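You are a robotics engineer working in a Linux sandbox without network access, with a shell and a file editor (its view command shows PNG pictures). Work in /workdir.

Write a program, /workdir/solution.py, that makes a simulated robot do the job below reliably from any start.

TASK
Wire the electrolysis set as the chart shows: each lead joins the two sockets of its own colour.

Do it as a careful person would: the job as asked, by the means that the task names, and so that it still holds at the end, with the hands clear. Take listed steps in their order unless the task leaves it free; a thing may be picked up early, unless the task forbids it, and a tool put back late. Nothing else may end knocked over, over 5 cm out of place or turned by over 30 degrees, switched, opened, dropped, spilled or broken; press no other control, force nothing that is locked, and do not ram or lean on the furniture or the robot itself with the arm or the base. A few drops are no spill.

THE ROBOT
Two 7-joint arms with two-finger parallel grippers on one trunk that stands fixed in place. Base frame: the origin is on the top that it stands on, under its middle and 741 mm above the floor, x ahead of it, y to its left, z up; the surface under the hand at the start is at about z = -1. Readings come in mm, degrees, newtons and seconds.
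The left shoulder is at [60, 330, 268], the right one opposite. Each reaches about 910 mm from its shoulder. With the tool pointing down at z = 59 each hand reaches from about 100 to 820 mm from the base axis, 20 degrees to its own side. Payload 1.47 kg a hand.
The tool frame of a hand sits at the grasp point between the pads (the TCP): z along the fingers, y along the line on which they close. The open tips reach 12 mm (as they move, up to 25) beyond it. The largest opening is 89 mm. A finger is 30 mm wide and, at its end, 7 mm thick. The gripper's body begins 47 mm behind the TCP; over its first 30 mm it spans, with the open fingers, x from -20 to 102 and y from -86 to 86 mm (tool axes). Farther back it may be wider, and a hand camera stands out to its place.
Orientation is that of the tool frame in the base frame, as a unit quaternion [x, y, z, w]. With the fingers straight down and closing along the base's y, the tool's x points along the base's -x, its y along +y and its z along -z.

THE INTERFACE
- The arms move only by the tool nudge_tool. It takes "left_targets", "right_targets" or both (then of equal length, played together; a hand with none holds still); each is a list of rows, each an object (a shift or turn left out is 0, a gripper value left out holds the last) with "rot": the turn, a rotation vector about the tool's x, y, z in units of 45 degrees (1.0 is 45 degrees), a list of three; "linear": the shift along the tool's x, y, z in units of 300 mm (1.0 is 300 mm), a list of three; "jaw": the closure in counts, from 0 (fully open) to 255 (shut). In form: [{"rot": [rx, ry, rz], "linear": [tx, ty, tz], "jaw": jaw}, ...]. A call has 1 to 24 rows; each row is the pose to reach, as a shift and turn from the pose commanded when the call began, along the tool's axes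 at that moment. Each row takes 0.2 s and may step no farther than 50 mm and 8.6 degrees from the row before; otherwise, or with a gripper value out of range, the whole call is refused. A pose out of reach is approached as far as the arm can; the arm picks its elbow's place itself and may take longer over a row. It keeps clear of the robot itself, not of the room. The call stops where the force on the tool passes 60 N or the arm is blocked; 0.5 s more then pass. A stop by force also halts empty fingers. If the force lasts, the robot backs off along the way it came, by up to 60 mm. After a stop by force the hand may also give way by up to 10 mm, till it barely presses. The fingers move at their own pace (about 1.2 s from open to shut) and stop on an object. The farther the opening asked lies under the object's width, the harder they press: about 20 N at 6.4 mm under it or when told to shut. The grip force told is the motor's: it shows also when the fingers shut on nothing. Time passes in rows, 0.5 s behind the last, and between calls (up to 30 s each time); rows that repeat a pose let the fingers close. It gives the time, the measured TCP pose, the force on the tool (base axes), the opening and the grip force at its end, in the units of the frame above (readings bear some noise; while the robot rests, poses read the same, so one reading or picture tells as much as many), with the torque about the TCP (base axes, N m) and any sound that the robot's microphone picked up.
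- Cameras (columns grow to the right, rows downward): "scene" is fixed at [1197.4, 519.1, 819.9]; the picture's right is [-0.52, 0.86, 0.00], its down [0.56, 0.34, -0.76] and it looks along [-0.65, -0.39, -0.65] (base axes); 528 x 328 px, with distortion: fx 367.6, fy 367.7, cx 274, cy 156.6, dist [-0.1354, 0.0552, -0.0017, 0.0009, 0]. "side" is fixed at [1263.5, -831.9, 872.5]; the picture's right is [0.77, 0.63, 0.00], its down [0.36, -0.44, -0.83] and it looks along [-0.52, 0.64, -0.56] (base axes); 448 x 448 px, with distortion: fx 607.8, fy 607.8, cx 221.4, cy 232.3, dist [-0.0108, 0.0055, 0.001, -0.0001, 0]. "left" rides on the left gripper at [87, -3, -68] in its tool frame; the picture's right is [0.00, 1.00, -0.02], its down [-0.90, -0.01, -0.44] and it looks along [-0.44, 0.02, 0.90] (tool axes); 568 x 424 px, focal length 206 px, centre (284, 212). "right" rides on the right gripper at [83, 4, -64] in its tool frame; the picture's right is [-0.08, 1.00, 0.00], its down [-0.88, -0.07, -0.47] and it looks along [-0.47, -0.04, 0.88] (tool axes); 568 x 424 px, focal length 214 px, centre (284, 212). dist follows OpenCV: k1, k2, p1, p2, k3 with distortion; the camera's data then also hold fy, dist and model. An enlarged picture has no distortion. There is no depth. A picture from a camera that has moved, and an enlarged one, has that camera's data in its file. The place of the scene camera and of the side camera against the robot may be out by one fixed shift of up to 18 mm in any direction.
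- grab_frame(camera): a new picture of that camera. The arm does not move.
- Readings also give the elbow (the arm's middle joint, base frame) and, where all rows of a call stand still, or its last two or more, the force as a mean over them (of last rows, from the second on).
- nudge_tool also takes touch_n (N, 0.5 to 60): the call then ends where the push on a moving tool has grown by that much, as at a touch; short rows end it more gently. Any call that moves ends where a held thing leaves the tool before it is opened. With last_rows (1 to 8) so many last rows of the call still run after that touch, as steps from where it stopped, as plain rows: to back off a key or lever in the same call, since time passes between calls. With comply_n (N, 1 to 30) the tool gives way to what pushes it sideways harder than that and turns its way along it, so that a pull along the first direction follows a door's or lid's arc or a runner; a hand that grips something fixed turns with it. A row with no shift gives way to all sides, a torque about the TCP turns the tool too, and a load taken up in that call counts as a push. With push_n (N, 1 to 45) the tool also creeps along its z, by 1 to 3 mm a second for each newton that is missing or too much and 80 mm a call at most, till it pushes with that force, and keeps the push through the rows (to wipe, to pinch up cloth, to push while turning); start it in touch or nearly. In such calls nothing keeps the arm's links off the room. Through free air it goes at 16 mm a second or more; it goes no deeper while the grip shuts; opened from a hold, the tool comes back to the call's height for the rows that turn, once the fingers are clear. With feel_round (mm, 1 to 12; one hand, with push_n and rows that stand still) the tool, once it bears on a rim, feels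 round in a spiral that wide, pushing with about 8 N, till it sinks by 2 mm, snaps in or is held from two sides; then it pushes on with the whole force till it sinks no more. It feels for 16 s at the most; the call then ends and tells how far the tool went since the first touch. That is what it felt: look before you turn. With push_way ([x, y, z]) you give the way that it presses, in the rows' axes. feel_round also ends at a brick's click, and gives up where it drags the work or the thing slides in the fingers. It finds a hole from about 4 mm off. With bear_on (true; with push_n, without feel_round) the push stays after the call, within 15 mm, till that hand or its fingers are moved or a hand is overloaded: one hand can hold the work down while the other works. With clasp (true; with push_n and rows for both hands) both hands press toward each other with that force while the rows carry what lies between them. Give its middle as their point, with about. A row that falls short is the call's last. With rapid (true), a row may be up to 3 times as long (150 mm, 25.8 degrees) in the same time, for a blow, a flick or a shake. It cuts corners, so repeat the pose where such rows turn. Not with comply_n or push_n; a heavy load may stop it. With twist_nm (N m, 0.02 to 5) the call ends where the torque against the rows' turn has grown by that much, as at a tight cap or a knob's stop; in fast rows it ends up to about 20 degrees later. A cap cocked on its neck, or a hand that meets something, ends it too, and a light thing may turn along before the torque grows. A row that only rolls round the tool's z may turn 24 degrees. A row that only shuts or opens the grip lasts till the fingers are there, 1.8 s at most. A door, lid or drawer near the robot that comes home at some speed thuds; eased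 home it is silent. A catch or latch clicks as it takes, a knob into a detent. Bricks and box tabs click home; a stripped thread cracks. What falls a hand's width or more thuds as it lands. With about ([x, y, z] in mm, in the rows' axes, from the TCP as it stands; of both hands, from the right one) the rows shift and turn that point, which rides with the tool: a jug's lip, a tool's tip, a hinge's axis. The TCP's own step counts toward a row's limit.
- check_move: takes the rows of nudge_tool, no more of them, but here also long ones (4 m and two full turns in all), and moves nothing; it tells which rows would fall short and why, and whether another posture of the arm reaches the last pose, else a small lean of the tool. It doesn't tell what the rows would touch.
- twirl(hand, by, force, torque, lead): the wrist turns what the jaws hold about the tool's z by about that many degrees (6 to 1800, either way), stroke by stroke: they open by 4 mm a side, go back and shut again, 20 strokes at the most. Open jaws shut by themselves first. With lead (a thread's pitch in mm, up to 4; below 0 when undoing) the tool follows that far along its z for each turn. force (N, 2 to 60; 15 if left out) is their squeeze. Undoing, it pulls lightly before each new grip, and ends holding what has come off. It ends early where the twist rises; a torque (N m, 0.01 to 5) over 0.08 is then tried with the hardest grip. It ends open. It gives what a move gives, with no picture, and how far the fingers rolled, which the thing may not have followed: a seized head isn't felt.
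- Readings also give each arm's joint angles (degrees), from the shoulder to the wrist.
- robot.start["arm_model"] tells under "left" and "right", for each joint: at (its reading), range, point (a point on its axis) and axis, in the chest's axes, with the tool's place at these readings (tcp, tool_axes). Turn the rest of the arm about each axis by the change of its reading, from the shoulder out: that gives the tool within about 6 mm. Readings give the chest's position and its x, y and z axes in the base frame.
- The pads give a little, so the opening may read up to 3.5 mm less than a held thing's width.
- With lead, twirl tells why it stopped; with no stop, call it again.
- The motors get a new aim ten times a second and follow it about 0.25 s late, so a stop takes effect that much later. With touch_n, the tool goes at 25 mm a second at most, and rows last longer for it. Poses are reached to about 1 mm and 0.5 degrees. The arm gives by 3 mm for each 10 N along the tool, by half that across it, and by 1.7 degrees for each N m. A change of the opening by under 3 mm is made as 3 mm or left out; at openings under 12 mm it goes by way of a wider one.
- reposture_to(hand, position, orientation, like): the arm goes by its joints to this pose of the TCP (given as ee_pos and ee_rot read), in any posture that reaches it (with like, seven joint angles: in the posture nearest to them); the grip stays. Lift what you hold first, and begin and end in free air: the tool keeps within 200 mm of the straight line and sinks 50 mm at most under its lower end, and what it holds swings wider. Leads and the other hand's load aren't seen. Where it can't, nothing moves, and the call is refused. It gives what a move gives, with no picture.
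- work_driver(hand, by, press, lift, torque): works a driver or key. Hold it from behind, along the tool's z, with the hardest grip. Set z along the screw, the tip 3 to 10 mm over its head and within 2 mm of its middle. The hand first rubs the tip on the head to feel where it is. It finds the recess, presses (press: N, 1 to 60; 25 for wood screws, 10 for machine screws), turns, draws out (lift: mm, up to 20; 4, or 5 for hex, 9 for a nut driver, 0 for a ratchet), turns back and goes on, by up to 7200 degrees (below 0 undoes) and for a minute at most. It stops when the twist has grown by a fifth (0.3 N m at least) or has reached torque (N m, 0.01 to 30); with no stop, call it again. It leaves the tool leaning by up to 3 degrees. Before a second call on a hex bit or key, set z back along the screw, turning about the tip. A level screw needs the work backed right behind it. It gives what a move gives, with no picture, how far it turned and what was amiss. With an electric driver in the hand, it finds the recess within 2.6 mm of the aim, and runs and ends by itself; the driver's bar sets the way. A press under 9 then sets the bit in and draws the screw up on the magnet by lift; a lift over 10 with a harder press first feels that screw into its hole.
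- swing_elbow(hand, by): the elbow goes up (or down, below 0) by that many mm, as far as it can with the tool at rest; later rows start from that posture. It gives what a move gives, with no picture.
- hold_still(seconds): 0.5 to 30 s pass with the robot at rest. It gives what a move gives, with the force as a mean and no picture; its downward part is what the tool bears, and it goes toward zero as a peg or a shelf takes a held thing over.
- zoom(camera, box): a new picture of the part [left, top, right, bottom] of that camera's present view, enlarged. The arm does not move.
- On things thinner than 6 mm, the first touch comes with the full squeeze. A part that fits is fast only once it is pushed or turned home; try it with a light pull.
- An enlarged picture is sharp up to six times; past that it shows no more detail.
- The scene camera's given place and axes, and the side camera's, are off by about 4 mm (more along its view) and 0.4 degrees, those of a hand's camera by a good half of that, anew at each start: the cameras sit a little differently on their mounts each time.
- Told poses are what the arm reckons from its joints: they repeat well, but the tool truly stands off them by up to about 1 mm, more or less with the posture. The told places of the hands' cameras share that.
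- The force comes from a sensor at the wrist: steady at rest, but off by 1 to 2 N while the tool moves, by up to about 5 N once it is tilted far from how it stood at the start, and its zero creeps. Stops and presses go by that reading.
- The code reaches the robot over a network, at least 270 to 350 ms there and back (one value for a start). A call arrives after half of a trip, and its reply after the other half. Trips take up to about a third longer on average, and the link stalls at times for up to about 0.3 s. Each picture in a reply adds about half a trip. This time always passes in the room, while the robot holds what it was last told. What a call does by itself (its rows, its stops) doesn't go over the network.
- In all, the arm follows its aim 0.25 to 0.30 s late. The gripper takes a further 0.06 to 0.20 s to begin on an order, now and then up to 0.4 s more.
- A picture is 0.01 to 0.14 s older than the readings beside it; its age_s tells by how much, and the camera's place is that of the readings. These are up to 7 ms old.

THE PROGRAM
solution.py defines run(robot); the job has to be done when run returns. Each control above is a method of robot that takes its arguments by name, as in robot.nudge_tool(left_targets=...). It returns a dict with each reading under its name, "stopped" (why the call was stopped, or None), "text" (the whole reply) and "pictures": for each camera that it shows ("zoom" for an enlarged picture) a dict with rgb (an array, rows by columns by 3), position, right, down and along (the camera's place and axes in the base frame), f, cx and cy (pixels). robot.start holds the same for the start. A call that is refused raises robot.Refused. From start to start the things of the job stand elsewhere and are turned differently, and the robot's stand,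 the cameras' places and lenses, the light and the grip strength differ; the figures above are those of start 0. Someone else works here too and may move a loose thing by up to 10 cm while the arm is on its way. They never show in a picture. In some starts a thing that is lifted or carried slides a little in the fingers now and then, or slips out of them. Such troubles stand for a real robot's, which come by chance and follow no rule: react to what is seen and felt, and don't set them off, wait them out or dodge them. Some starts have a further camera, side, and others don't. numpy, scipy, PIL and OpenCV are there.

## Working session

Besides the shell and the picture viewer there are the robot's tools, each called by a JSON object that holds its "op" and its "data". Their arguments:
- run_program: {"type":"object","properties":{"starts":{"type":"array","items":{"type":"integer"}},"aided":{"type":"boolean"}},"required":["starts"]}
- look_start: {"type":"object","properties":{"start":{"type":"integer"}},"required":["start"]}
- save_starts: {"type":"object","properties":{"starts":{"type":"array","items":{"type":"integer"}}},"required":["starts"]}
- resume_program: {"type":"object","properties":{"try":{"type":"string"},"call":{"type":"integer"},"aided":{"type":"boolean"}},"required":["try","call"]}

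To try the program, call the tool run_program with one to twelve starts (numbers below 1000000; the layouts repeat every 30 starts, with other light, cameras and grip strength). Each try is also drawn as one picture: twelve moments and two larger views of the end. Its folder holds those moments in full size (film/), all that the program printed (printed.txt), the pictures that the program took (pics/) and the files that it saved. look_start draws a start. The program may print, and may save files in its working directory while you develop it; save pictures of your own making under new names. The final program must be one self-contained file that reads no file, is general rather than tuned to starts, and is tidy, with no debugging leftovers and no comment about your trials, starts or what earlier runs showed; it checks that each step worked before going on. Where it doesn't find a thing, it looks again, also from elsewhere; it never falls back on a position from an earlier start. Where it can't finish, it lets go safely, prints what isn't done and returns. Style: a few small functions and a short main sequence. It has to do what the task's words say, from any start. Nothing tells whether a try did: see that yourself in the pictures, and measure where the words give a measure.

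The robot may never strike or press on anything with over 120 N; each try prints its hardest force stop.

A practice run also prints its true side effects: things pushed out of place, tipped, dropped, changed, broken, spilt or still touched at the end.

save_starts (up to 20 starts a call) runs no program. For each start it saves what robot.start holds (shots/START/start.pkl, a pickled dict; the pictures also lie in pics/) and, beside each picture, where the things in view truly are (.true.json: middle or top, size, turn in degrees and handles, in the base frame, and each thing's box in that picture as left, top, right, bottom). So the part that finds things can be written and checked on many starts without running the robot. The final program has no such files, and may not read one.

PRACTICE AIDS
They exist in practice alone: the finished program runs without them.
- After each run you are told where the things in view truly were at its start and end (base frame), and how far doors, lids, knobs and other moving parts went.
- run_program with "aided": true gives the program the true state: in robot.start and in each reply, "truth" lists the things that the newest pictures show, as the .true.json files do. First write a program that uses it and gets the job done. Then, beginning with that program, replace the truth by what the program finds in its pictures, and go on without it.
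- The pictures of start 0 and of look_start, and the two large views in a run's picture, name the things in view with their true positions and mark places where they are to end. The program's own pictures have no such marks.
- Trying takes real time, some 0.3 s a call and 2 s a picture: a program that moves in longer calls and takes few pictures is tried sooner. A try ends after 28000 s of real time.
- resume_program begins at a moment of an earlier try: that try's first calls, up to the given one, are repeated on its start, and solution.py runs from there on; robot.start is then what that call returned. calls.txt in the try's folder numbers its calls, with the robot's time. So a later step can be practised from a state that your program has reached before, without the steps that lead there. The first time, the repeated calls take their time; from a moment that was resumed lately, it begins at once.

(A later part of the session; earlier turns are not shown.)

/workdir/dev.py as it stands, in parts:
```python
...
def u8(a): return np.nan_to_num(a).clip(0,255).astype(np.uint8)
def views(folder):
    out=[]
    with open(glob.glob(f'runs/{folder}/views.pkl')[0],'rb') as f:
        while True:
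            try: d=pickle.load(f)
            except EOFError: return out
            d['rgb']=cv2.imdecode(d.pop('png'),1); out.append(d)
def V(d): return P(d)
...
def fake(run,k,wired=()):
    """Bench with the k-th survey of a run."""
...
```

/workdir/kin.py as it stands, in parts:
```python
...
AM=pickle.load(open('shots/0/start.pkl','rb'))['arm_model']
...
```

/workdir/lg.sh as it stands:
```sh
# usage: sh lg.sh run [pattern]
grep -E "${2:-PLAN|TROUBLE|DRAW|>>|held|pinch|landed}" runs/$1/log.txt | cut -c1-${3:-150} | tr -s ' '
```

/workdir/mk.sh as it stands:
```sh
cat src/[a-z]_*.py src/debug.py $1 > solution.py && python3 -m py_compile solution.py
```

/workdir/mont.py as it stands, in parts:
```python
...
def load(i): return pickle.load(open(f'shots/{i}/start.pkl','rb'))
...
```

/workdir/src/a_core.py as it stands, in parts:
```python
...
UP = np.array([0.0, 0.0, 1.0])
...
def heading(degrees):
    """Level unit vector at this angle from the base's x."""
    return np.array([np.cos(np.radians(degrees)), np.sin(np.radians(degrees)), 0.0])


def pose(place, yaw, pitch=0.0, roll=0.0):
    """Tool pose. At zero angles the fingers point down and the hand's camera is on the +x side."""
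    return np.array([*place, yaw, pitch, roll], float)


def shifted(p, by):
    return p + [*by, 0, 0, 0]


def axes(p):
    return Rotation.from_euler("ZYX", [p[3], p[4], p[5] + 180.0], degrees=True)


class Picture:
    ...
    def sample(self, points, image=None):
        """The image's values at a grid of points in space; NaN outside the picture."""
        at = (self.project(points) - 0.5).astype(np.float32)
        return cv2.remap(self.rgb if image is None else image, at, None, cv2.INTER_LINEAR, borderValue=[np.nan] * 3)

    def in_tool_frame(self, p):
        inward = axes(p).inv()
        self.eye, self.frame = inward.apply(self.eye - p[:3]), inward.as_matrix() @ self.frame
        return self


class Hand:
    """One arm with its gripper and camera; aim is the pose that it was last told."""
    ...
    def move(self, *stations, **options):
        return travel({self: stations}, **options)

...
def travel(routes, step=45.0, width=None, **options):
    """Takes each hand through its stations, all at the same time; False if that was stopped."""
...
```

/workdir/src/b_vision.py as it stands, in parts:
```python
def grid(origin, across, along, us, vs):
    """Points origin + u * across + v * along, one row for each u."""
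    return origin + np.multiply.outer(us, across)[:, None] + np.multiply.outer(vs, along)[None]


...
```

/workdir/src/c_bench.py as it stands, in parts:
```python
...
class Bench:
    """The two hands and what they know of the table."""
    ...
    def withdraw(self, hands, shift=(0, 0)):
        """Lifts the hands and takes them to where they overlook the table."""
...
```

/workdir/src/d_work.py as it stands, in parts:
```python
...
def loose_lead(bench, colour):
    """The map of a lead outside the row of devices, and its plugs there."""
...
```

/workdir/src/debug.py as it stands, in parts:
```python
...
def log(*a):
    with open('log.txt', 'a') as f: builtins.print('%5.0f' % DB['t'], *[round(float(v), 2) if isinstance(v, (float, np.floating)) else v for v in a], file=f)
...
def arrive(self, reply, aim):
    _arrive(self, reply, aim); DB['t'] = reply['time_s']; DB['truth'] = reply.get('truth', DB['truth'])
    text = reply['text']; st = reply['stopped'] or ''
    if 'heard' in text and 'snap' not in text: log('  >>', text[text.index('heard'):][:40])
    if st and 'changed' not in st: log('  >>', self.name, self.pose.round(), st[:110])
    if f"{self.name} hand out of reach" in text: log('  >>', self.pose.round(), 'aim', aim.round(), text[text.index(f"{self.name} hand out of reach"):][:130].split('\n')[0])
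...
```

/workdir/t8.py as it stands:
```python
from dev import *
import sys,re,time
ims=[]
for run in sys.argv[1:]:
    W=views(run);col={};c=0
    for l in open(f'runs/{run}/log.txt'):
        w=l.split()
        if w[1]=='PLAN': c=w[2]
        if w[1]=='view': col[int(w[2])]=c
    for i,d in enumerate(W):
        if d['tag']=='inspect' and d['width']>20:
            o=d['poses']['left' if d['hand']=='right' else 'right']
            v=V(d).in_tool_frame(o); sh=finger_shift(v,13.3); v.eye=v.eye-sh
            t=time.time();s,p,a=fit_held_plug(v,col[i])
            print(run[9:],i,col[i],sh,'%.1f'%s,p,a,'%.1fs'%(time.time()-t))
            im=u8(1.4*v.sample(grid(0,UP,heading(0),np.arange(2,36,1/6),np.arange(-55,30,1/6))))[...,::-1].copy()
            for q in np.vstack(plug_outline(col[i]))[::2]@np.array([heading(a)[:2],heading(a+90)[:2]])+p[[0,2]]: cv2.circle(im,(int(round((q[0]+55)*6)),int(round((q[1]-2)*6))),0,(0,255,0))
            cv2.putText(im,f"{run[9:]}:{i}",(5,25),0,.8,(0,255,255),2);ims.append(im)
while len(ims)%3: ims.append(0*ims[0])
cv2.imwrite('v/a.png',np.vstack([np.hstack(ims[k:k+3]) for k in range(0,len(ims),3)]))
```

View /workdir/runs/015_start1/film.png

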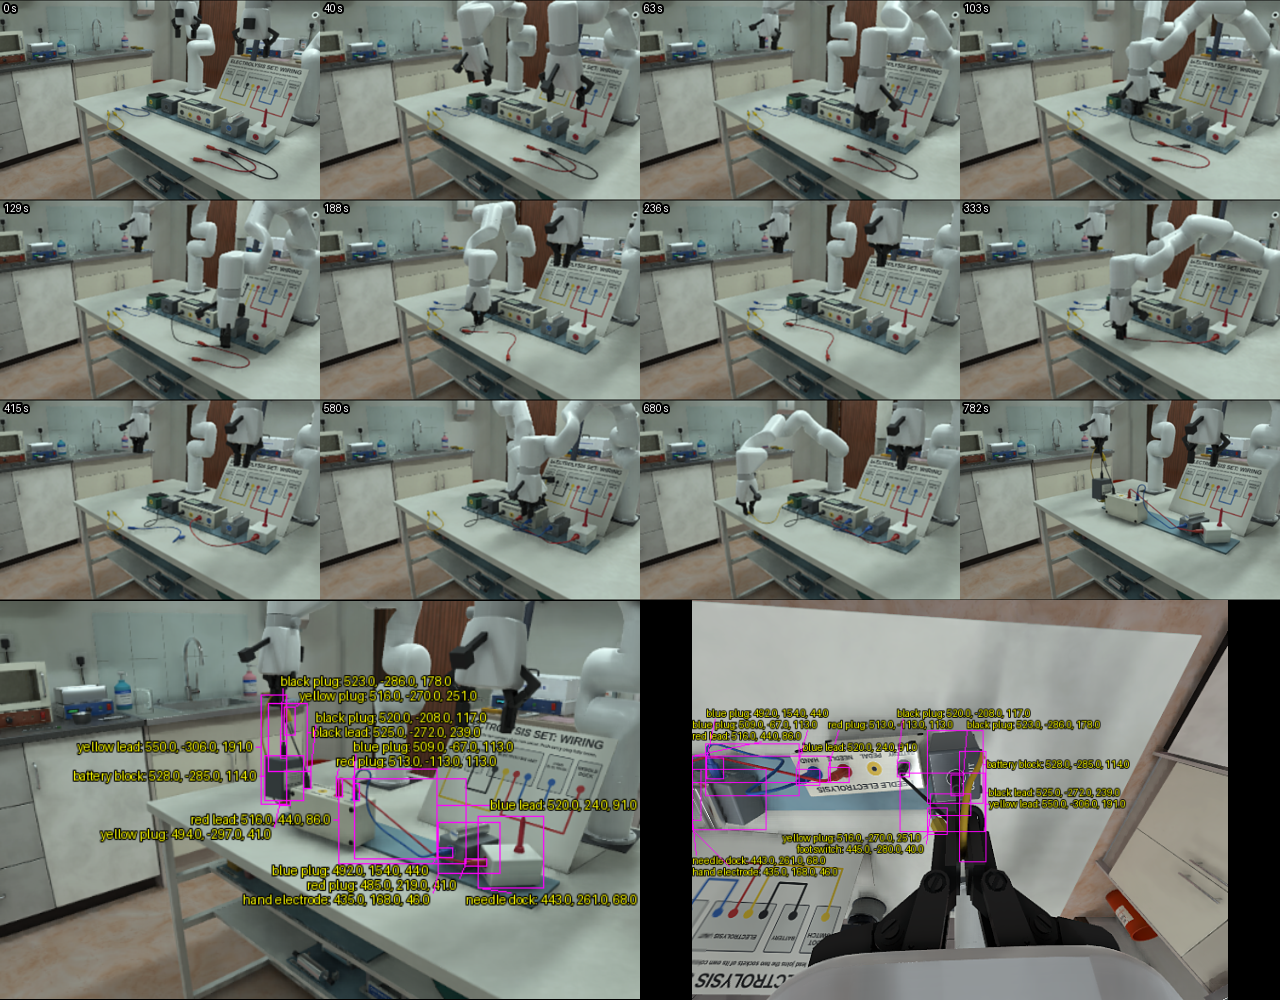

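```bash
cd /workdir && for r in 3 4; do echo == $r; sh lg.sh 015_start$r | awk '/PLAN red/{exit} {print}'; done; echo; for r in 0 3 4; do sh lg.sh 015_start$r "TROUBLE|DRAW|>>"; echo; done | tail -25; sed -i "s/d\['tag'\]=='inspect' and d\['width'\]>20/d['tag']=='inspect' and d['width']>20/" t8.py; python3 t8.py 015_start1 015_start3 015_start4 | wc -l
```

```text
== 3
 47 PLAN black left 2 [625. 135. 2.] True
 67 pinch left [622.3 144.2 21.8 99.8 0.1 0.2] gap 0.3 width 13.2
 75 held [-1. 0. 2.2] 50.93 [-22.2 0. 19.4] 1
 116 PLAN black right 1 [520. 90. 2.] True
 136 pinch right [526.3 85.9 20.8 -27.9 0. 0.1] gap 0.2 width 12.9
 144 held [ 1.3 -0. 0.4] 59.02 [-14.2 0. 25.4] 22
 158 TROUBLE the black plug sat badly in the fingers
 161 >> heard: thud
 161 >> heard: thud
 161 PLAN black right 1 [578.8 -88.8 2. ] True
 178 pinch right [582.4 -81.7 21.2 60. 0. 0. ] gap 0.0 width 13.2
 185 held [ 1.4 -0. 0.3] 60.59 [-11.4 0. 28. ] 10
 200 TROUBLE the black plug sat badly in the fingers
 203 >> heard: thud
 203 >> heard: thud
 203 PLAN black right 1 [ 578.8 -103.8 2. ] True
 222 pinch right [583.3 -96. 21.3 56.1 0. 0. ] gap 0.2 width 13.2
 229 held [ 1. -0. 0.6] 56.87 [-19.2 0. 22.2] 21
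 243 TROUBLE the black plug sat badly in the fingers
 246 >> heard: thud
 246 PLAN black right 1 [ 581.2 -101.2 2. ] True
 265 pinch right [586.1 -94. 21.4 48.1 -0.4 -0.3] gap 0.2 width 13.2
 271 held [ 1.3 -0. 0.4] 58.89 [-15.6 0. 28. ] 10
 285 TROUBLE the black plug sat badly in the fingers
 287 >> heard: thud
 287 >> heard: thud
 287 PLAN black right 1 [ 578.8 -103.8 2. ] True
 304 pinch right [583.8 -97.2 21.4 44. 0.3 -0. ] gap 0.2 width 13.2
 310 held [ 0.9 -0. 1.2] 56.66 [-20. 0. 22.2] 21
 325 TROUBLE the black plug sat badly in the fingers
 327 >> heard: thud
== 4
 51 PLAN black left 2 [665. 87.5 0. ] False
 66 pinch left [665.8 95.6 18.1 80.1 -0.1 -0.4] gap -1.1 width 12.7
 80 PLAN black right 1 [595. -80. 0.] True
 97 pinch right [602.7 -76.4 19.7 20. -0. 0.1] gap 0.3 width 12.7
 105 held [ 0.4 -0. 2.1] 45.75 [-21.8 0. 20.4] 0
 142 PLAN black right 2 [601.2 -52.5 0. ] True
 161 pinch right [606.4 -60.5 19.6 -56.3 -0. 0.2] gap 0.6 width 12.7
 168 held [0. 0. 6.9] 55.74 [-9.8 0. 23.6] 7
 182 TROUBLE the black plug sat badly in the fingers
 185 PLAN black right 2 [568.8 -93.8 0. ] True
 203 pinch right [576.6 -99.4 19.5 -40. 0.1 0.1] gap 0.3 width 12.7
 209 held [0. 0. 1.7] 68.97 [-12.6 0. 23. ] 3
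 223 TROUBLE the black plug sat badly in the fingers
 226 PLAN black right 2 [617.5 -50. 0. ] True
 247 pinch right [621.6 -62.5 19.5 -67.8 -0.1 0.1] gap 0.3 width 12.7
 254 held [-0.3 0. 1.1] 71.35 [-12.6 0. 23.4] 3
 269 TROUBLE the black plug sat badly in the fingers
 272 PLAN black right 2 [580. -87.5 0. ] True
 289 pinch right [587.2 -93.4 19.5 -44. 0.4 0.2] gap 0.4 width 12.7
 295 held [ 0.2 -0. 1.6] 66.04 [-12.8 0. 23.4] 2
 310 TROUBLE the black plug sat badly in the fingers

 200 TROUBLE the black plug sat badly in the fingers
 203 >> heard: thud
 203 >> heard: thud
 243 TROUBLE the black plug sat badly in the fingers
 246 >> heard: thud
 285 TROUBLE the black plug sat badly in the fingers
 287 >> heard: thud
 287 >> heard: thud
 325 TROUBLE the black plug sat badly in the fingers
 327 >> heard: thud
 459 >> left [469. 305. 54. 2. 9. 0.] stopped in row 3 (right hand): the arm was blocked (hand on something outside); the commanded pose is 
 459 >> right [337. 291. 62. 92. -35. 0.] stopped in row 3 (right hand): the arm was blocked (hand on something outside); the commanded pose is
 623 TROUBLE the blue plug sat badly in the fingers
 689 >> left [548. 138. 215. 2. 6. 0.] stopped in row 6 (right hand): the arm was blocked; the commanded pose is now the measured one
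 689 >> right [345. 68. 193. 87. -33. 0.] stopped in row 6 (right hand): the arm was blocked; the commanded pose is now the measured one
 689 TROUBLE the yellow lead was not found
 772 >> right [ 534. -251. 284. 0. -4. -0.] stopped in row 3 (right hand): the arm was blocked (upper arm on something outside); the comman
 772 TROUBLE the right hand did not get to its place

 182 TROUBLE the black plug sat badly in the fingers
 223 TROUBLE the black plug sat badly in the fingers
 269 TROUBLE the black plug sat badly in the fingers
 310 TROUBLE the black plug sat badly in the fingers
 738 TROUBLE the yellow plug sat badly in the fingers

33
```

View /workdir/v/a.png

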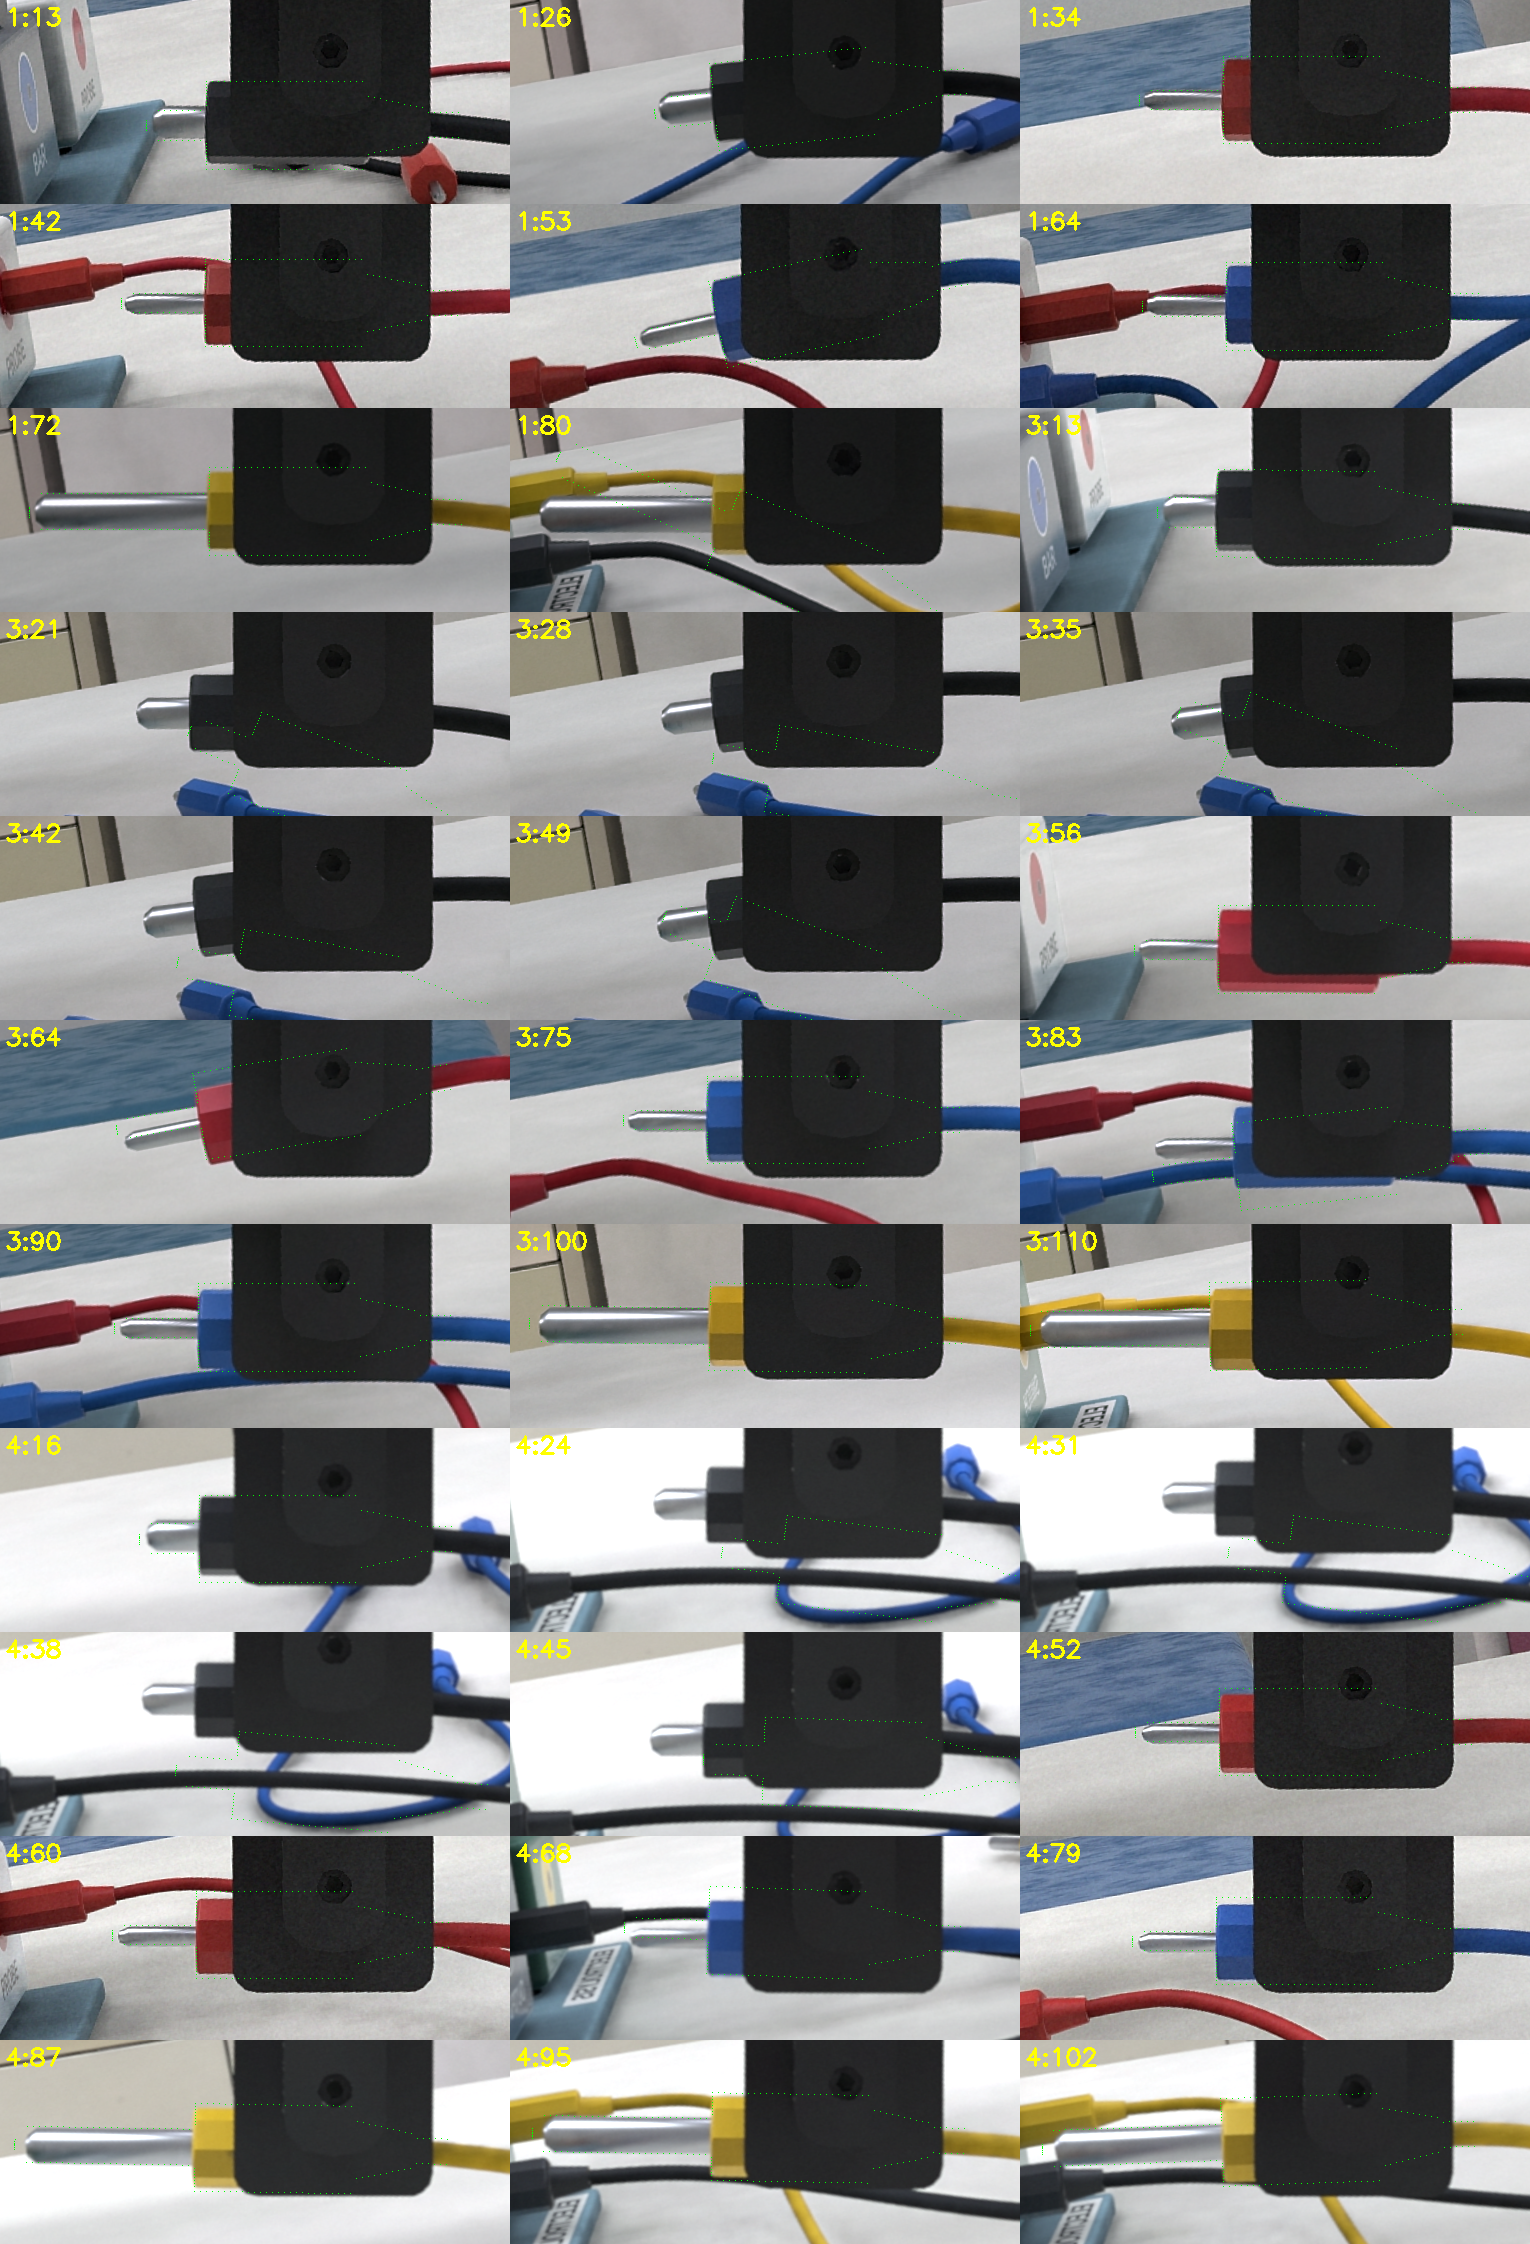

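```bash
cd /workdir && ls runs/015_start3 runs/015_start3/film | head -40 | tr '\n' ' '; awk '$1>=676 && $1<=692' runs/015_start3/log.txt | grep -v push | cut -c1-160; grep -n -E "^ *(3[5-6][0-9])" runs/015_start3/calls.txt | head -3 | cut -c1-200; awk '$1>=762 && $1<=776' runs/015_start3/log.txt | grep -v push | cut -c1-160
```

```text
runs/015_start3: calls.txt film film.png log.txt pics printed.txt solution.py views.pkl  runs/015_start3/film: 00_0s.png 01_40s.png 02_76s.png 03_99s.png 04_144s.png 05_203s.png 06_287s.png 07_403s.png 08_561s.png 09_658s.png 10_771s.png 11_855s.png   683 eased [ 1.4 -0.4  0.3] -1.87 -1.49 [-1.   0.7  0.3]
  689   >> left [548. 138. 215.   2.   6.   0.] stopped in row 6 (right hand): the arm was blocked; the commanded pose is now the measured one
  689   >> right [345.  68. 193.  87. -33.   0.] stopped in row 6 (right hand): the arm was blocked; the commanded pose is now the measured one
  689 view 93 survey left
  689 view 94 survey right
  689 TROUBLE the yellow lead was not found
350:350 680.5 s nudge_tool
351:351 682.0 s nudge_tool
352:352 683.2 s nudge_tool
  768 view 103 survey left
  768 view 104 survey right
  768 plug yellow 0.87 [ 688.8 -385.     2. ] -70.0 clutter 0.0 curl -0.03
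  768 PLAN yellow right 3 [ 688.8 -385.     2. ] True
  772   >> right [ 534. -251.  284.    0.   -4.   -0.] stopped in row 3 (right hand): the arm was blocked (upper arm on something outside); the commanded pose i
  772 TROUBLE the right hand did not get to its place
  774 view 105 survey left
  774 view 106 survey right
  774 plug yellow 0.87 [ 690. -385.    2.] -70.0 clutter 0.0 curl -0.04
  774 PLAN yellow right 3 [ 690. -385.    2.] True
```

View /workdir/runs/015_start3/film.png

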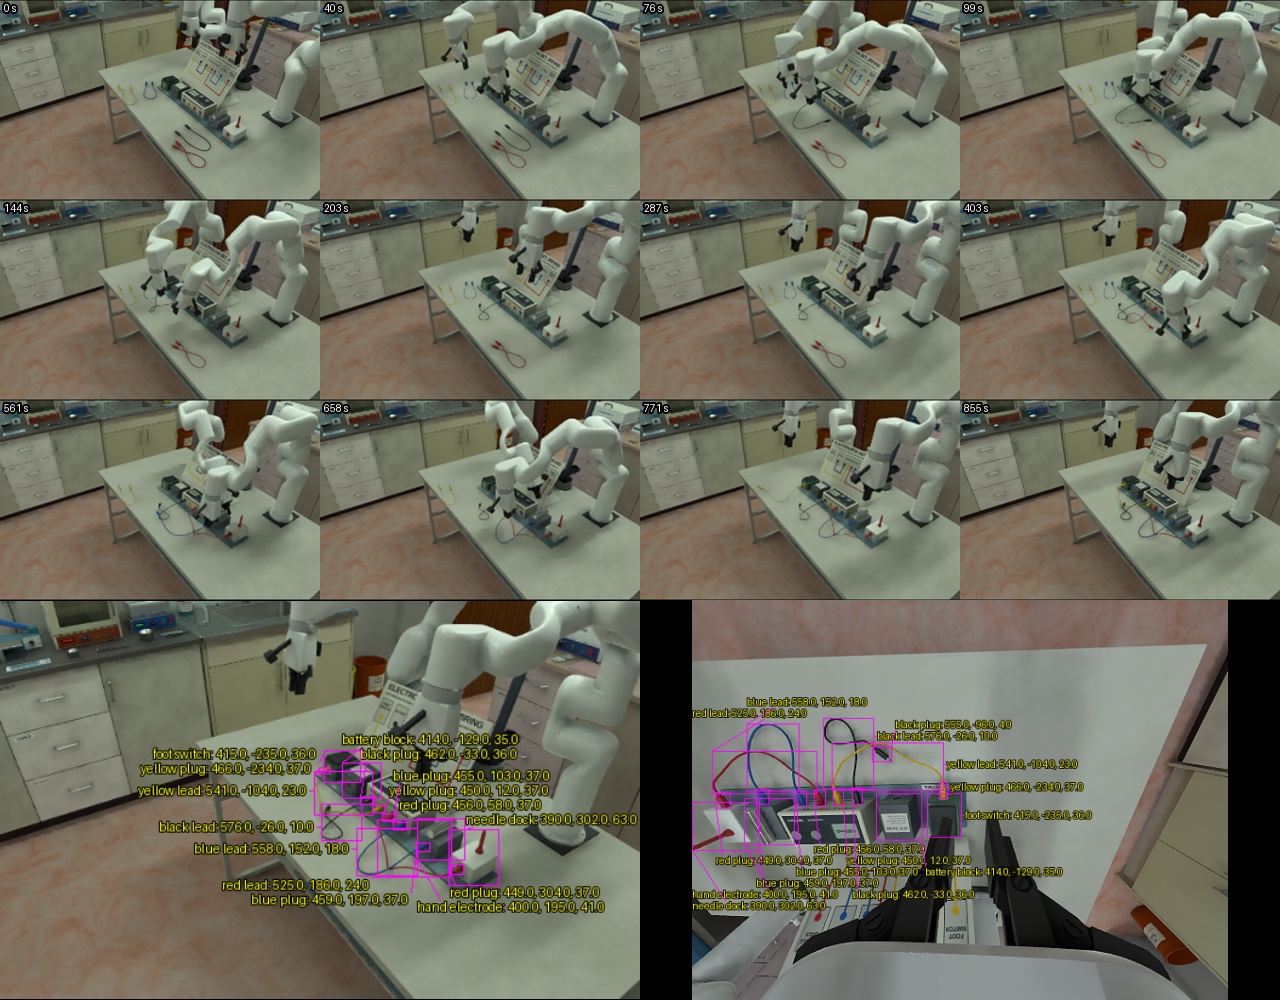

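```bash
cd /workdir && python3 -c "
import cv2,numpy as np
a=[cv2.imread('runs/015_start3/film/'+f) for f in ('09_658s.png','10_771s.png')]
print(a[0].shape)
b=cv2.imread('start0/pics/000_side.png'); 
a=[cv2.resize(x,None,fx=448/x.shape[0],fy=448/x.shape[0]) for x in a]
cv2.imwrite('v/g.jpg',np.hstack([x[:,x.shape[1]//3:] for x in a]+[b]))"; cat kin.py | head -50; ls runs/015_start3/pics | head -3; ls shots/3/pics
```

```text
(400, 640, 3)
import pickle,numpy as np
from scipy.spatial.transform import Rotation as Rot
AM=pickle.load(open('shots/0/start.pkl','rb'))['arm_model']
def fk(side,q):
    m=AM[side];R=Rot.identity();t=np.zeros(3);pts=[];ax=[]
    for a0,p,a,qq in zip(m['at'],m['point'],m['axis'],q):
        p=np.array(p);a=np.array(a)
        pts.append(R.apply(p)+t);ax.append(R.apply(a))
        D=Rot.from_rotvec(a*np.radians(qq-a0))
        t=t+R.apply(p-D.apply(p));R=R*D
    pts.append(R.apply(m['tcp'])+t)
    return np.array(pts)+[0,0,268.1],np.array(ax),R.apply(m['tool_axes'])
if __name__=='__main__':
    np.set_printoptions(precision=0,suppress=True)
    print(fk('left',[50.2, 7.8, 6.0, 124.1, 45.6, 25.3, -72.0])[0])
    print(fk('right',[82.1, 15.9, -72.7, 143.0, 27.3, 35.2, -12.8])[0])
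000_left.json
000_left.png
000_right.json
000_left.json
000_left.png
000_left.true.json
000_right.json
000_right.png
000_right.true.json
000_scene.json
000_scene.png
000_scene.true.json
000_side.json
000_side.png
000_side.true.json
```

View /workdir/v/g.jpg

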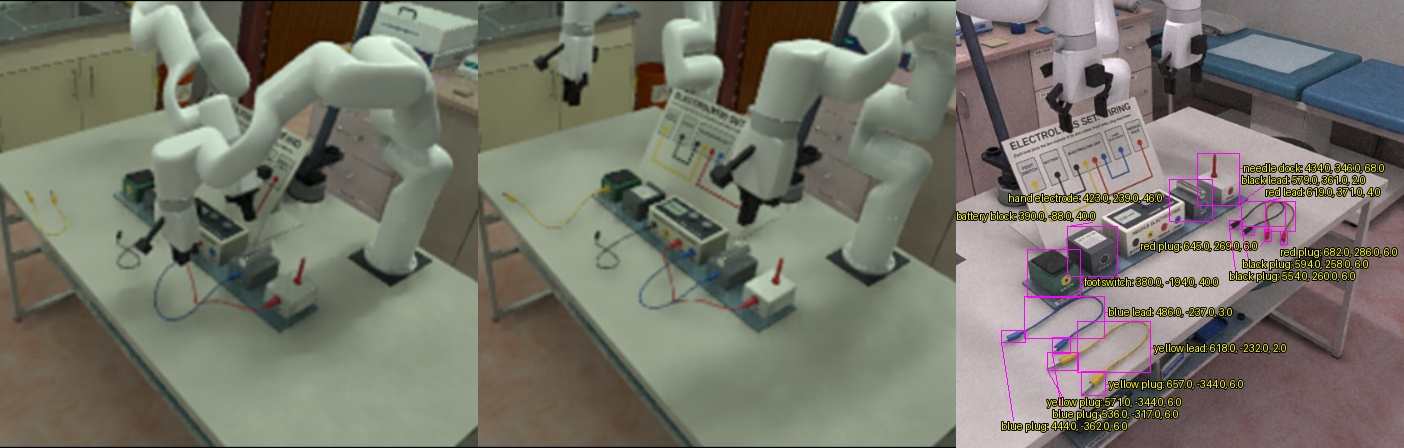

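```bash
cd /workdir && python3 -c "
import cv2,numpy as np,glob,json,collections
c=collections.Counter()
for f in glob.glob('shots/*/pics/*.true.json'):
    d=json.load(open(f)); d=d if isinstance(d,list) else d.get('things',d)
    for t in d: c[t['name']]+=1
print(dict(c))
ims=[]
for s in range(40):
    b=cv2.imread(f'shots/{s}/pics/000_side.png') if glob.glob(f'shots/{s}/pics/000_side.png') else None
    if b is not None and len(ims)<10:
        b=cv2.resize(b,(300,260)); cv2.putText(b,str(s),(5,250),0,.8,(0,255,255),2); ims.append(b)
cv2.imwrite('v/g.jpg',np.vstack([np.hstack(ims[:5]),np.hstack(ims[5:])]))"
```

```text
{'red lead': 160, 'red plug': 320, 'yellow lead': 160, 'yellow plug': 320, 'blue lead': 160, 'blue plug': 320, 'black lead': 160, 'black plug': 320, 'wiring chart': 76, 'battery block': 124, 'foot switch': 112, 'hand electrode': 136, 'needle dock': 88, 'electrolysis unit': 96, 'electrolysis board': 8}
```

View /workdir/v/g.jpg

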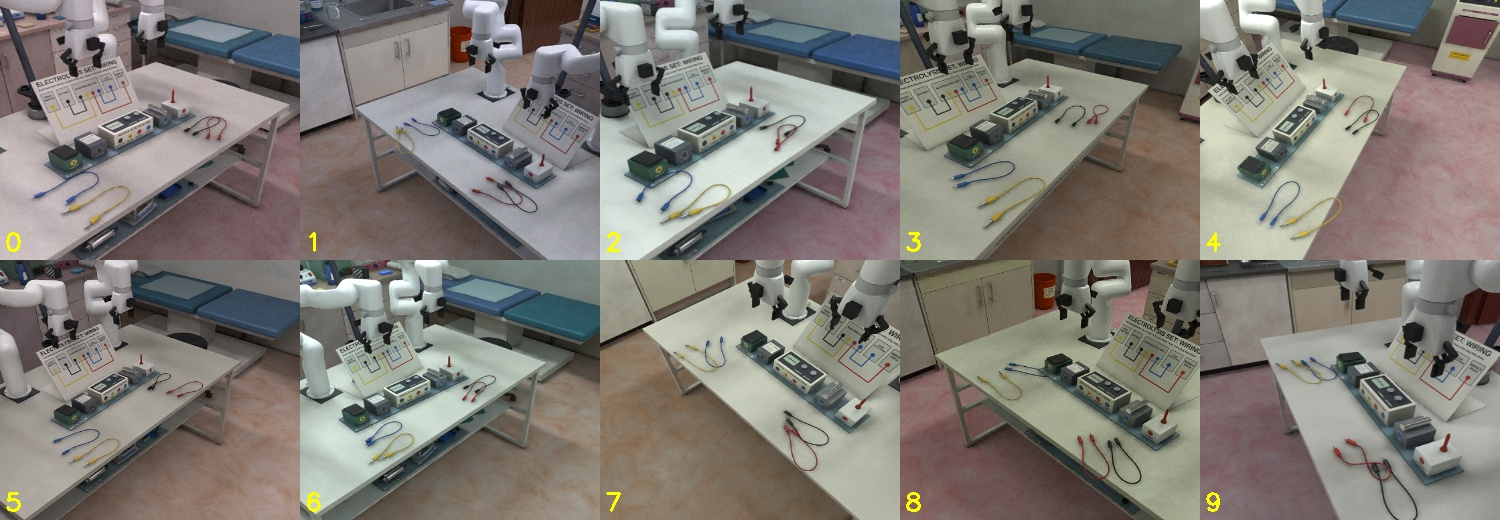

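```bash
cd /workdir && cat >> src/debug.py <<'E'
_read = Hand.read
def read(self, reply):
    _read(self, reply); self.q, self.el = np.array(reply[self.name + '_joint angles']), np.array(reply[self.name + '_elbow'])
    with open('joints.txt', 'a') as f: builtins.print(self.side, reply['time_s'], *self.pose.round(1), *self.q, *self.el, *self.force, self.width, file=f)
Hand.read = read
E
cat > src/exp2.py <<'E'
def run(robot):
    bench = Bench(robot); L, R = bench.hands
    def pr(t, h): log(t, h.name, h.pose.round(), h.q.round(), h.el.round())
    travel({hand: [pose([480, 300 * hand.side, 300], hand.aim[3])] for hand in bench.hands})
    bench.withdraw(bench.hands); pr('home', L); pr('home', R); q0 = R.q.copy()
    L.move(pose([520, 60, 420], 0, 55)); robot.grab_frame(camera='left')
    bench.withdraw(bench.hands); L.move(pose([560, 480, 310], 0))
    for y in (300, 60, 200, 100):
        st = pose([345, y, 160], 90, -35)
        R.move(pose([550, y - 190, 190], -90, 20)); pr('view', R)
        R.move(shifted(R.aim, [0, -50, 30]), pose([470, y - 250, 230], 60), shifted(st, [25, 0, 60]), st); pr('back', R)
        bench.withdraw([R]); pr('home', R)
    r = robot.reposture_to(hand='right', position=R.aim[:3].tolist(), orientation=axes(R.aim).as_quat().tolist(), like=q0.tolist())
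    R.arrive(r, R.aim); pr('rep', R); log(r['text'][:300])
E
sh mk.sh src/exp2.py
```

```text
(no output)
```

{"op": "run_program", "data": {"starts": [3], "aided": true}}

```text
start 3: the program ran to its end; ended at 80 s after 24 calls; force stops 0; side effects: none; picture: runs/016_start3/film.png
truly, at the start (base frame, mm): red lead middle [656.0, 296.0, 0.0]; red plug middle [662.0, 192.0, 2.0], turned 13.0 degrees; red plug middle [688.0, 205.0, 2.0], turned 16.0 degrees; yellow lead middle [692.0, -270.0, -2.0]; yellow plug middle [694.0, -398.0, 2.0], turned -42.0 degrees; yellow plug middle [638.0, -359.0, 2.0], turned -33.0 degrees; blue lead middle [557.0, -253.0, -1.0]; blue plug middle [526.0, -354.0, 2.0], turned 154.0 degrees; blue plug middle [490.0, -335.0, 2.0], turned -29.0 degrees; black lead middle [574.0, 232.0, -2.0]; black plug middle [624.0, 136.0, 2.0], turned -104.0 degrees; black plug middle [553.0, 125.0, 2.0], turned -45.0 degrees; wiring chart middle [219.0, -91.0, 121.0], turned 85.0 degrees; battery block middle [416.0, -129.0, 35.0], turned 92.0 degrees; foot switch middle [419.0, -234.0, 36.0], turned 92.0 degrees; hand electrode middle [407.0, 195.0, 41.0], turned 92.0 degrees
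truly, at the end (base frame, mm): red lead middle [656.0, 296.0, 0.0]; red plug middle [662.0, 192.0, 2.0], turned 13.0 degrees; red plug middle [688.0, 205.0, 2.0], turned 16.0 degrees; yellow lead middle [692.0, -270.0, -2.0]; yellow plug middle [694.0, -398.0, 2.0], turned -42.0 degrees; yellow plug middle [638.0, -359.0, 2.0], turned -33.0 degrees; blue lead middle [557.0, -253.0, -1.0]; blue plug middle [526.0, -354.0, 2.0], turned 154.0 degrees; blue plug middle [490.0, -335.0, 2.0], turned -29.0 degrees; black lead middle [574.0, 232.0, -2.0]; black plug middle [624.0, 136.0, 2.0], turned -104.0 degrees; black plug middle [553.0, 125.0, 2.0], turned -45.0 degrees; foot switch middle [419.0, -234.0, 36.0], turned 92.0 degrees; battery block middle [416.0, -129.0, 35.0], turned 92.0 degrees; needle dock middle [404.0, 300.0, 63.0], turned 92.0 degrees; hand electrode middle [407.0, 195.0, 41.0], turned 92.0 degrees
```

```bash
cd /workdir && cut -c1-200 runs/016_start3/log.txt | tr -s ' ' | head -20; ls runs/016_start3/pics; cp $(ls runs/016_start3/pics/*left.png | tail -1) v/a.png; python3 -c "
from kin import *
print(AM['right']['range'])"
```

```text
 9 home left [535. 230. 309. 0. -8. -0.] [ 31. -5. -17. 111. -4. 66. 15.] [ 88. 331. 564.]
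 9 home right [ 535. -290. 310. 0. -8. -0.] [ 33. -8. -26. 113. -5. 66. 8.] [ 79. -345. 565.]
 11 >> [526. 135. 372. 0. 27. 0.] aim [520. 60. 420. 0. 55. 0.] left hand out of reach, approached as far as the arm can: row 5 (row 5: the arm is stretched; short by 13.0 mm and 4.0 de
 19 view right [551. 110. 191. -90. 20. -0.] [ 50. 31. -16. 86. 30. 55. 112.] [ 197. -191. 493.]
 26 back right [345. 300. 161. 90. -35. -0.] [ 46. 31. 21. 101. 17. 19. -44.] [ 182. -178. 493.]
 31 home right [ 535. -290. 310. 0. -8. -0.] [ 16. -7. -11. 113. -2. 66. 6.] [ 77. -335. 565.]
 34 view right [ 551. -130. 190. -90. 20. -0.] [ 21. 10. -6. 114. 25. 54. 91.] [ 157. -298. 548.]
 41 back right [346. 60. 160. 90. -35. -0.] [ 50. -3. 0. 141. 58. 25. -90.] [ 84. -302. 563.]
 46 home right [ 535. -289. 310. 0. -8. 0.] [ 4. -7. 2. 113. -0. 66. 5.] [ 76. -328. 565.]
 49 view right [551. 11. 190. -90. 20. -0.] [ 20. 20. 10. 102. 18. 50. 109.] [ 195. -270. 527.]
 57 back right [346. 200. 160. 90. -35. 0.] [ 21. 20. 40. 122. 25. 15. -56.] [ 175. -249. 530.]
 62 home right [ 535. -289. 311. 0. -8. 0.] [-13. -8. 17. 113. 2. 66. 3.] [ 75. -317. 565.]
 66 view right [550. -90. 191. -90. 20. 0.] [ -2. 13. 23. 112. 18. 50. 100.] [ 172. -313. 543.]
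 73 back right [345. 100. 160. 90. -35. -0.] [ 15. 3. 39. 135. 55. 22. -84.] [ 105. -284. 559.]
 77 home right [ 535. -290. 311. -0. -8. 0.] [-33. -9. 35. 113. 5. 66. 1.] [ 74. -303. 564.]
 80 rep right [ 535. -290. 310. -0. -8. 0.] [ 31. -8. -24. 113. -4. 66. 8.] [ 79. -344. 565.]
 80 time_s: 79.5
left_ee_pos: [560.0, 479.7, 309.2]
left_ee_rot: [1.0, -0.003, 0.001, 0.002]
left_force: [-0.4, 0.5, -0.1]
000_left.json
000_left.png
000_right.json
000_right.png
000_scene.json
000_scene.png
000_side.json
000_side.png
006_left.json
006_left.png
[[-175.0, 175.0], [-116.0, 118.0], [-175.0, 175.0], [-3.0, 181.0], [-175.0, 175.0], [-95.0, 178.0], [-175.0, 175.0]]
```

View /workdir/v/a.png

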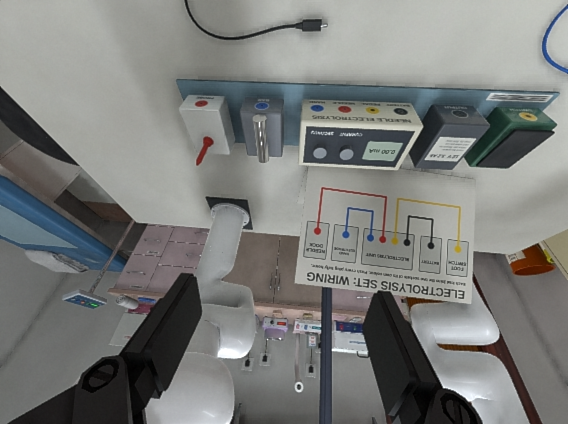

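```bash
cd /workdir && awk '$1>=140 && $1<=150' runs/015_start1/log.txt | cut -c1-120; grep -E "view.*pick" runs/015_start1/log.txt | tail -2; python3 - <<'E'
from dev import *
W=views('015_start1'); S=[i for i,d in enumerate(W) if d['tag']=='survey']; ts=[round(W[i]['t']) for i in S[::2]]; print(ts)
ims=[]
for t in (122,148,711):
    b=fake('015_start1',ts.index(t)); ims.append(u8(b.map[30:330,130:900])[...,::-1])
    if t==148: lead=loose_lead(b,'black')[0]
ims.append(u8(np.dstack([lead*255]*3)[30:330,130:900]))
cv2.imwrite('v/g.jpg',np.vstack([np.hstack(ims[:2]),np.hstack(ims[2:])]))
E
```

```text
  148 view 19 survey left
  148 view 20 survey right
  148 plug black 0.69 [ 367.5 -320.     4.9] -80.0 clutter 0.41 curl -1.35
  148 plug black 0.64 [ 576.2 -111.2    4.9] -150.0 clutter 0.11 curl 0.38
  148 DRAW black right [ 558.8 -413.8    4.9] 90.0
  722 view 86 pick right
  747 view 91 pick right
[9, 50, 122, 148, 172, 236, 311, 383, 415, 483, 514, 586, 662, 711, 734, 759, 777, 781]
```

View /workdir/v/g.jpg

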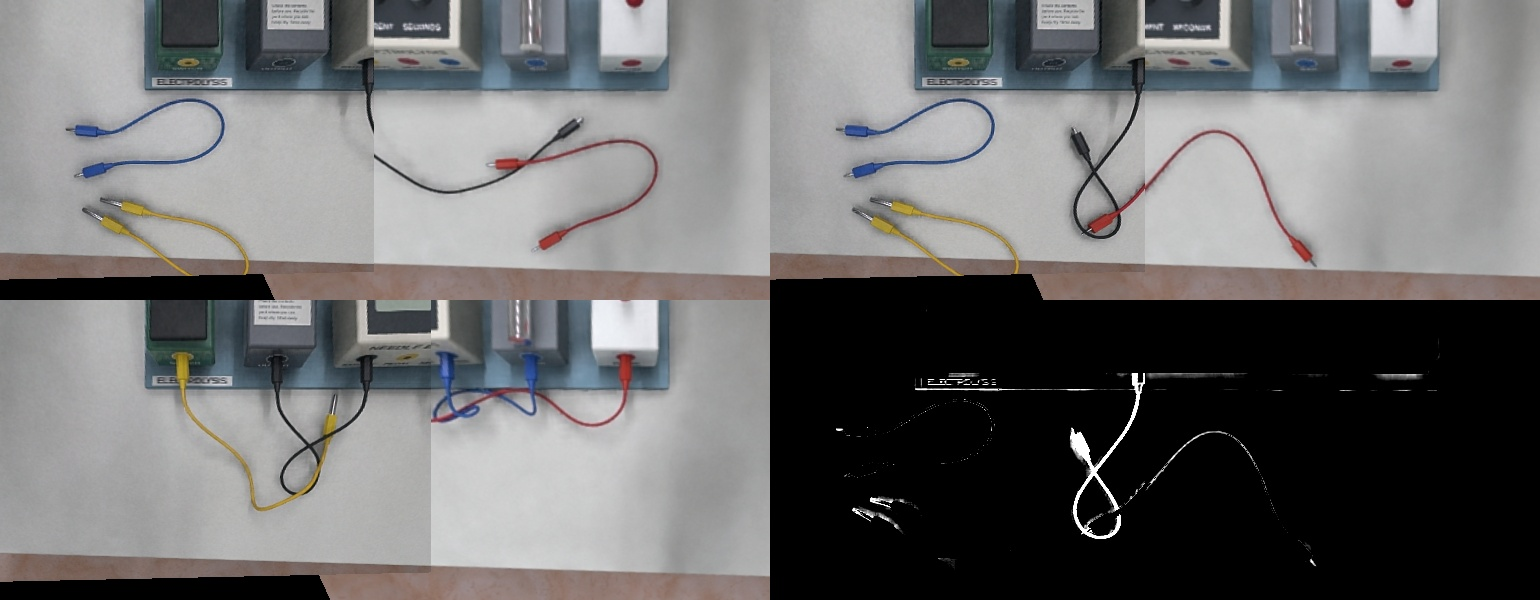

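```bash
cd /workdir && cat > sv.py <<'E'
from dev import *
def sides(runs):
    out=[]
    for run in runs:
        W=views(run);col={};c=0
        for l in open(f'runs/{run}/log.txt'):
            w=l.split()
            if w[1]=='PLAN': c=w[2]
            if w[1]=='view': col[int(w[2])]=c
        for i,d in enumerate(W):
            if d['tag'] in('inspect','side_views') and d['width']>20:
                o=d['poses']['left' if d['hand']=='right' else 'right']
                out.append((f'{run[9:]}:{i}',col[i],V(d).in_tool_frame(o)))
    return out
E
python3 - <<'E'
from sv import *
S=sides(['015_start0','015_start1','015_start3','015_start4'])
ims=[]
for n,c,v in S[::3]:
    y=np.sign(v.eye[1])*14
    im=v.sample(grid(np.array([0,y,0]),UP,heading(0),np.arange(-25,32,.25),np.arange(-26,26,.25))).mean(-1)
    m=np.nanmedian(im[60:180,70:140]); im=u8((im-m)/m*250+128); cv2.putText(im,n,(5,20),0,.6,0,2); ims.append(im)
    print(n,v.eye.round(),round(m),end='; ')
cv2.imwrite('v/g.jpg',np.vstack([np.hstack(ims[:7]),np.hstack(ims[7:14])]))
E
```

```text
0:13 [-15. 287. -33.] 24; 0:40 [-13. 288. -34.] 26; 0:63 [-13. 287. -34.] 24; 0:90 [ -13. -294.  -33.] 29; 1:26 [  -8. -295.  -40.] 19; 1:53 [ -0. 293. -34.] 21; 1:80 [  -9. -295.  -36.] 18; 3:28 [  -7. -300.  -34.] 21; 3:49 [  -6. -299.  -33.] 20; 3:75 [ -6. 290. -37.] 26; 3:100 [  -9. -296.  -32.] 26; 4:24 [ -10. -299.  -36.] 31; 4:45 [ -10. -298.  -34.] 30; 4:68 [ -11. -299.  -36.] 27; 4:95 [ -13. -298.  -35.] 28; 
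```

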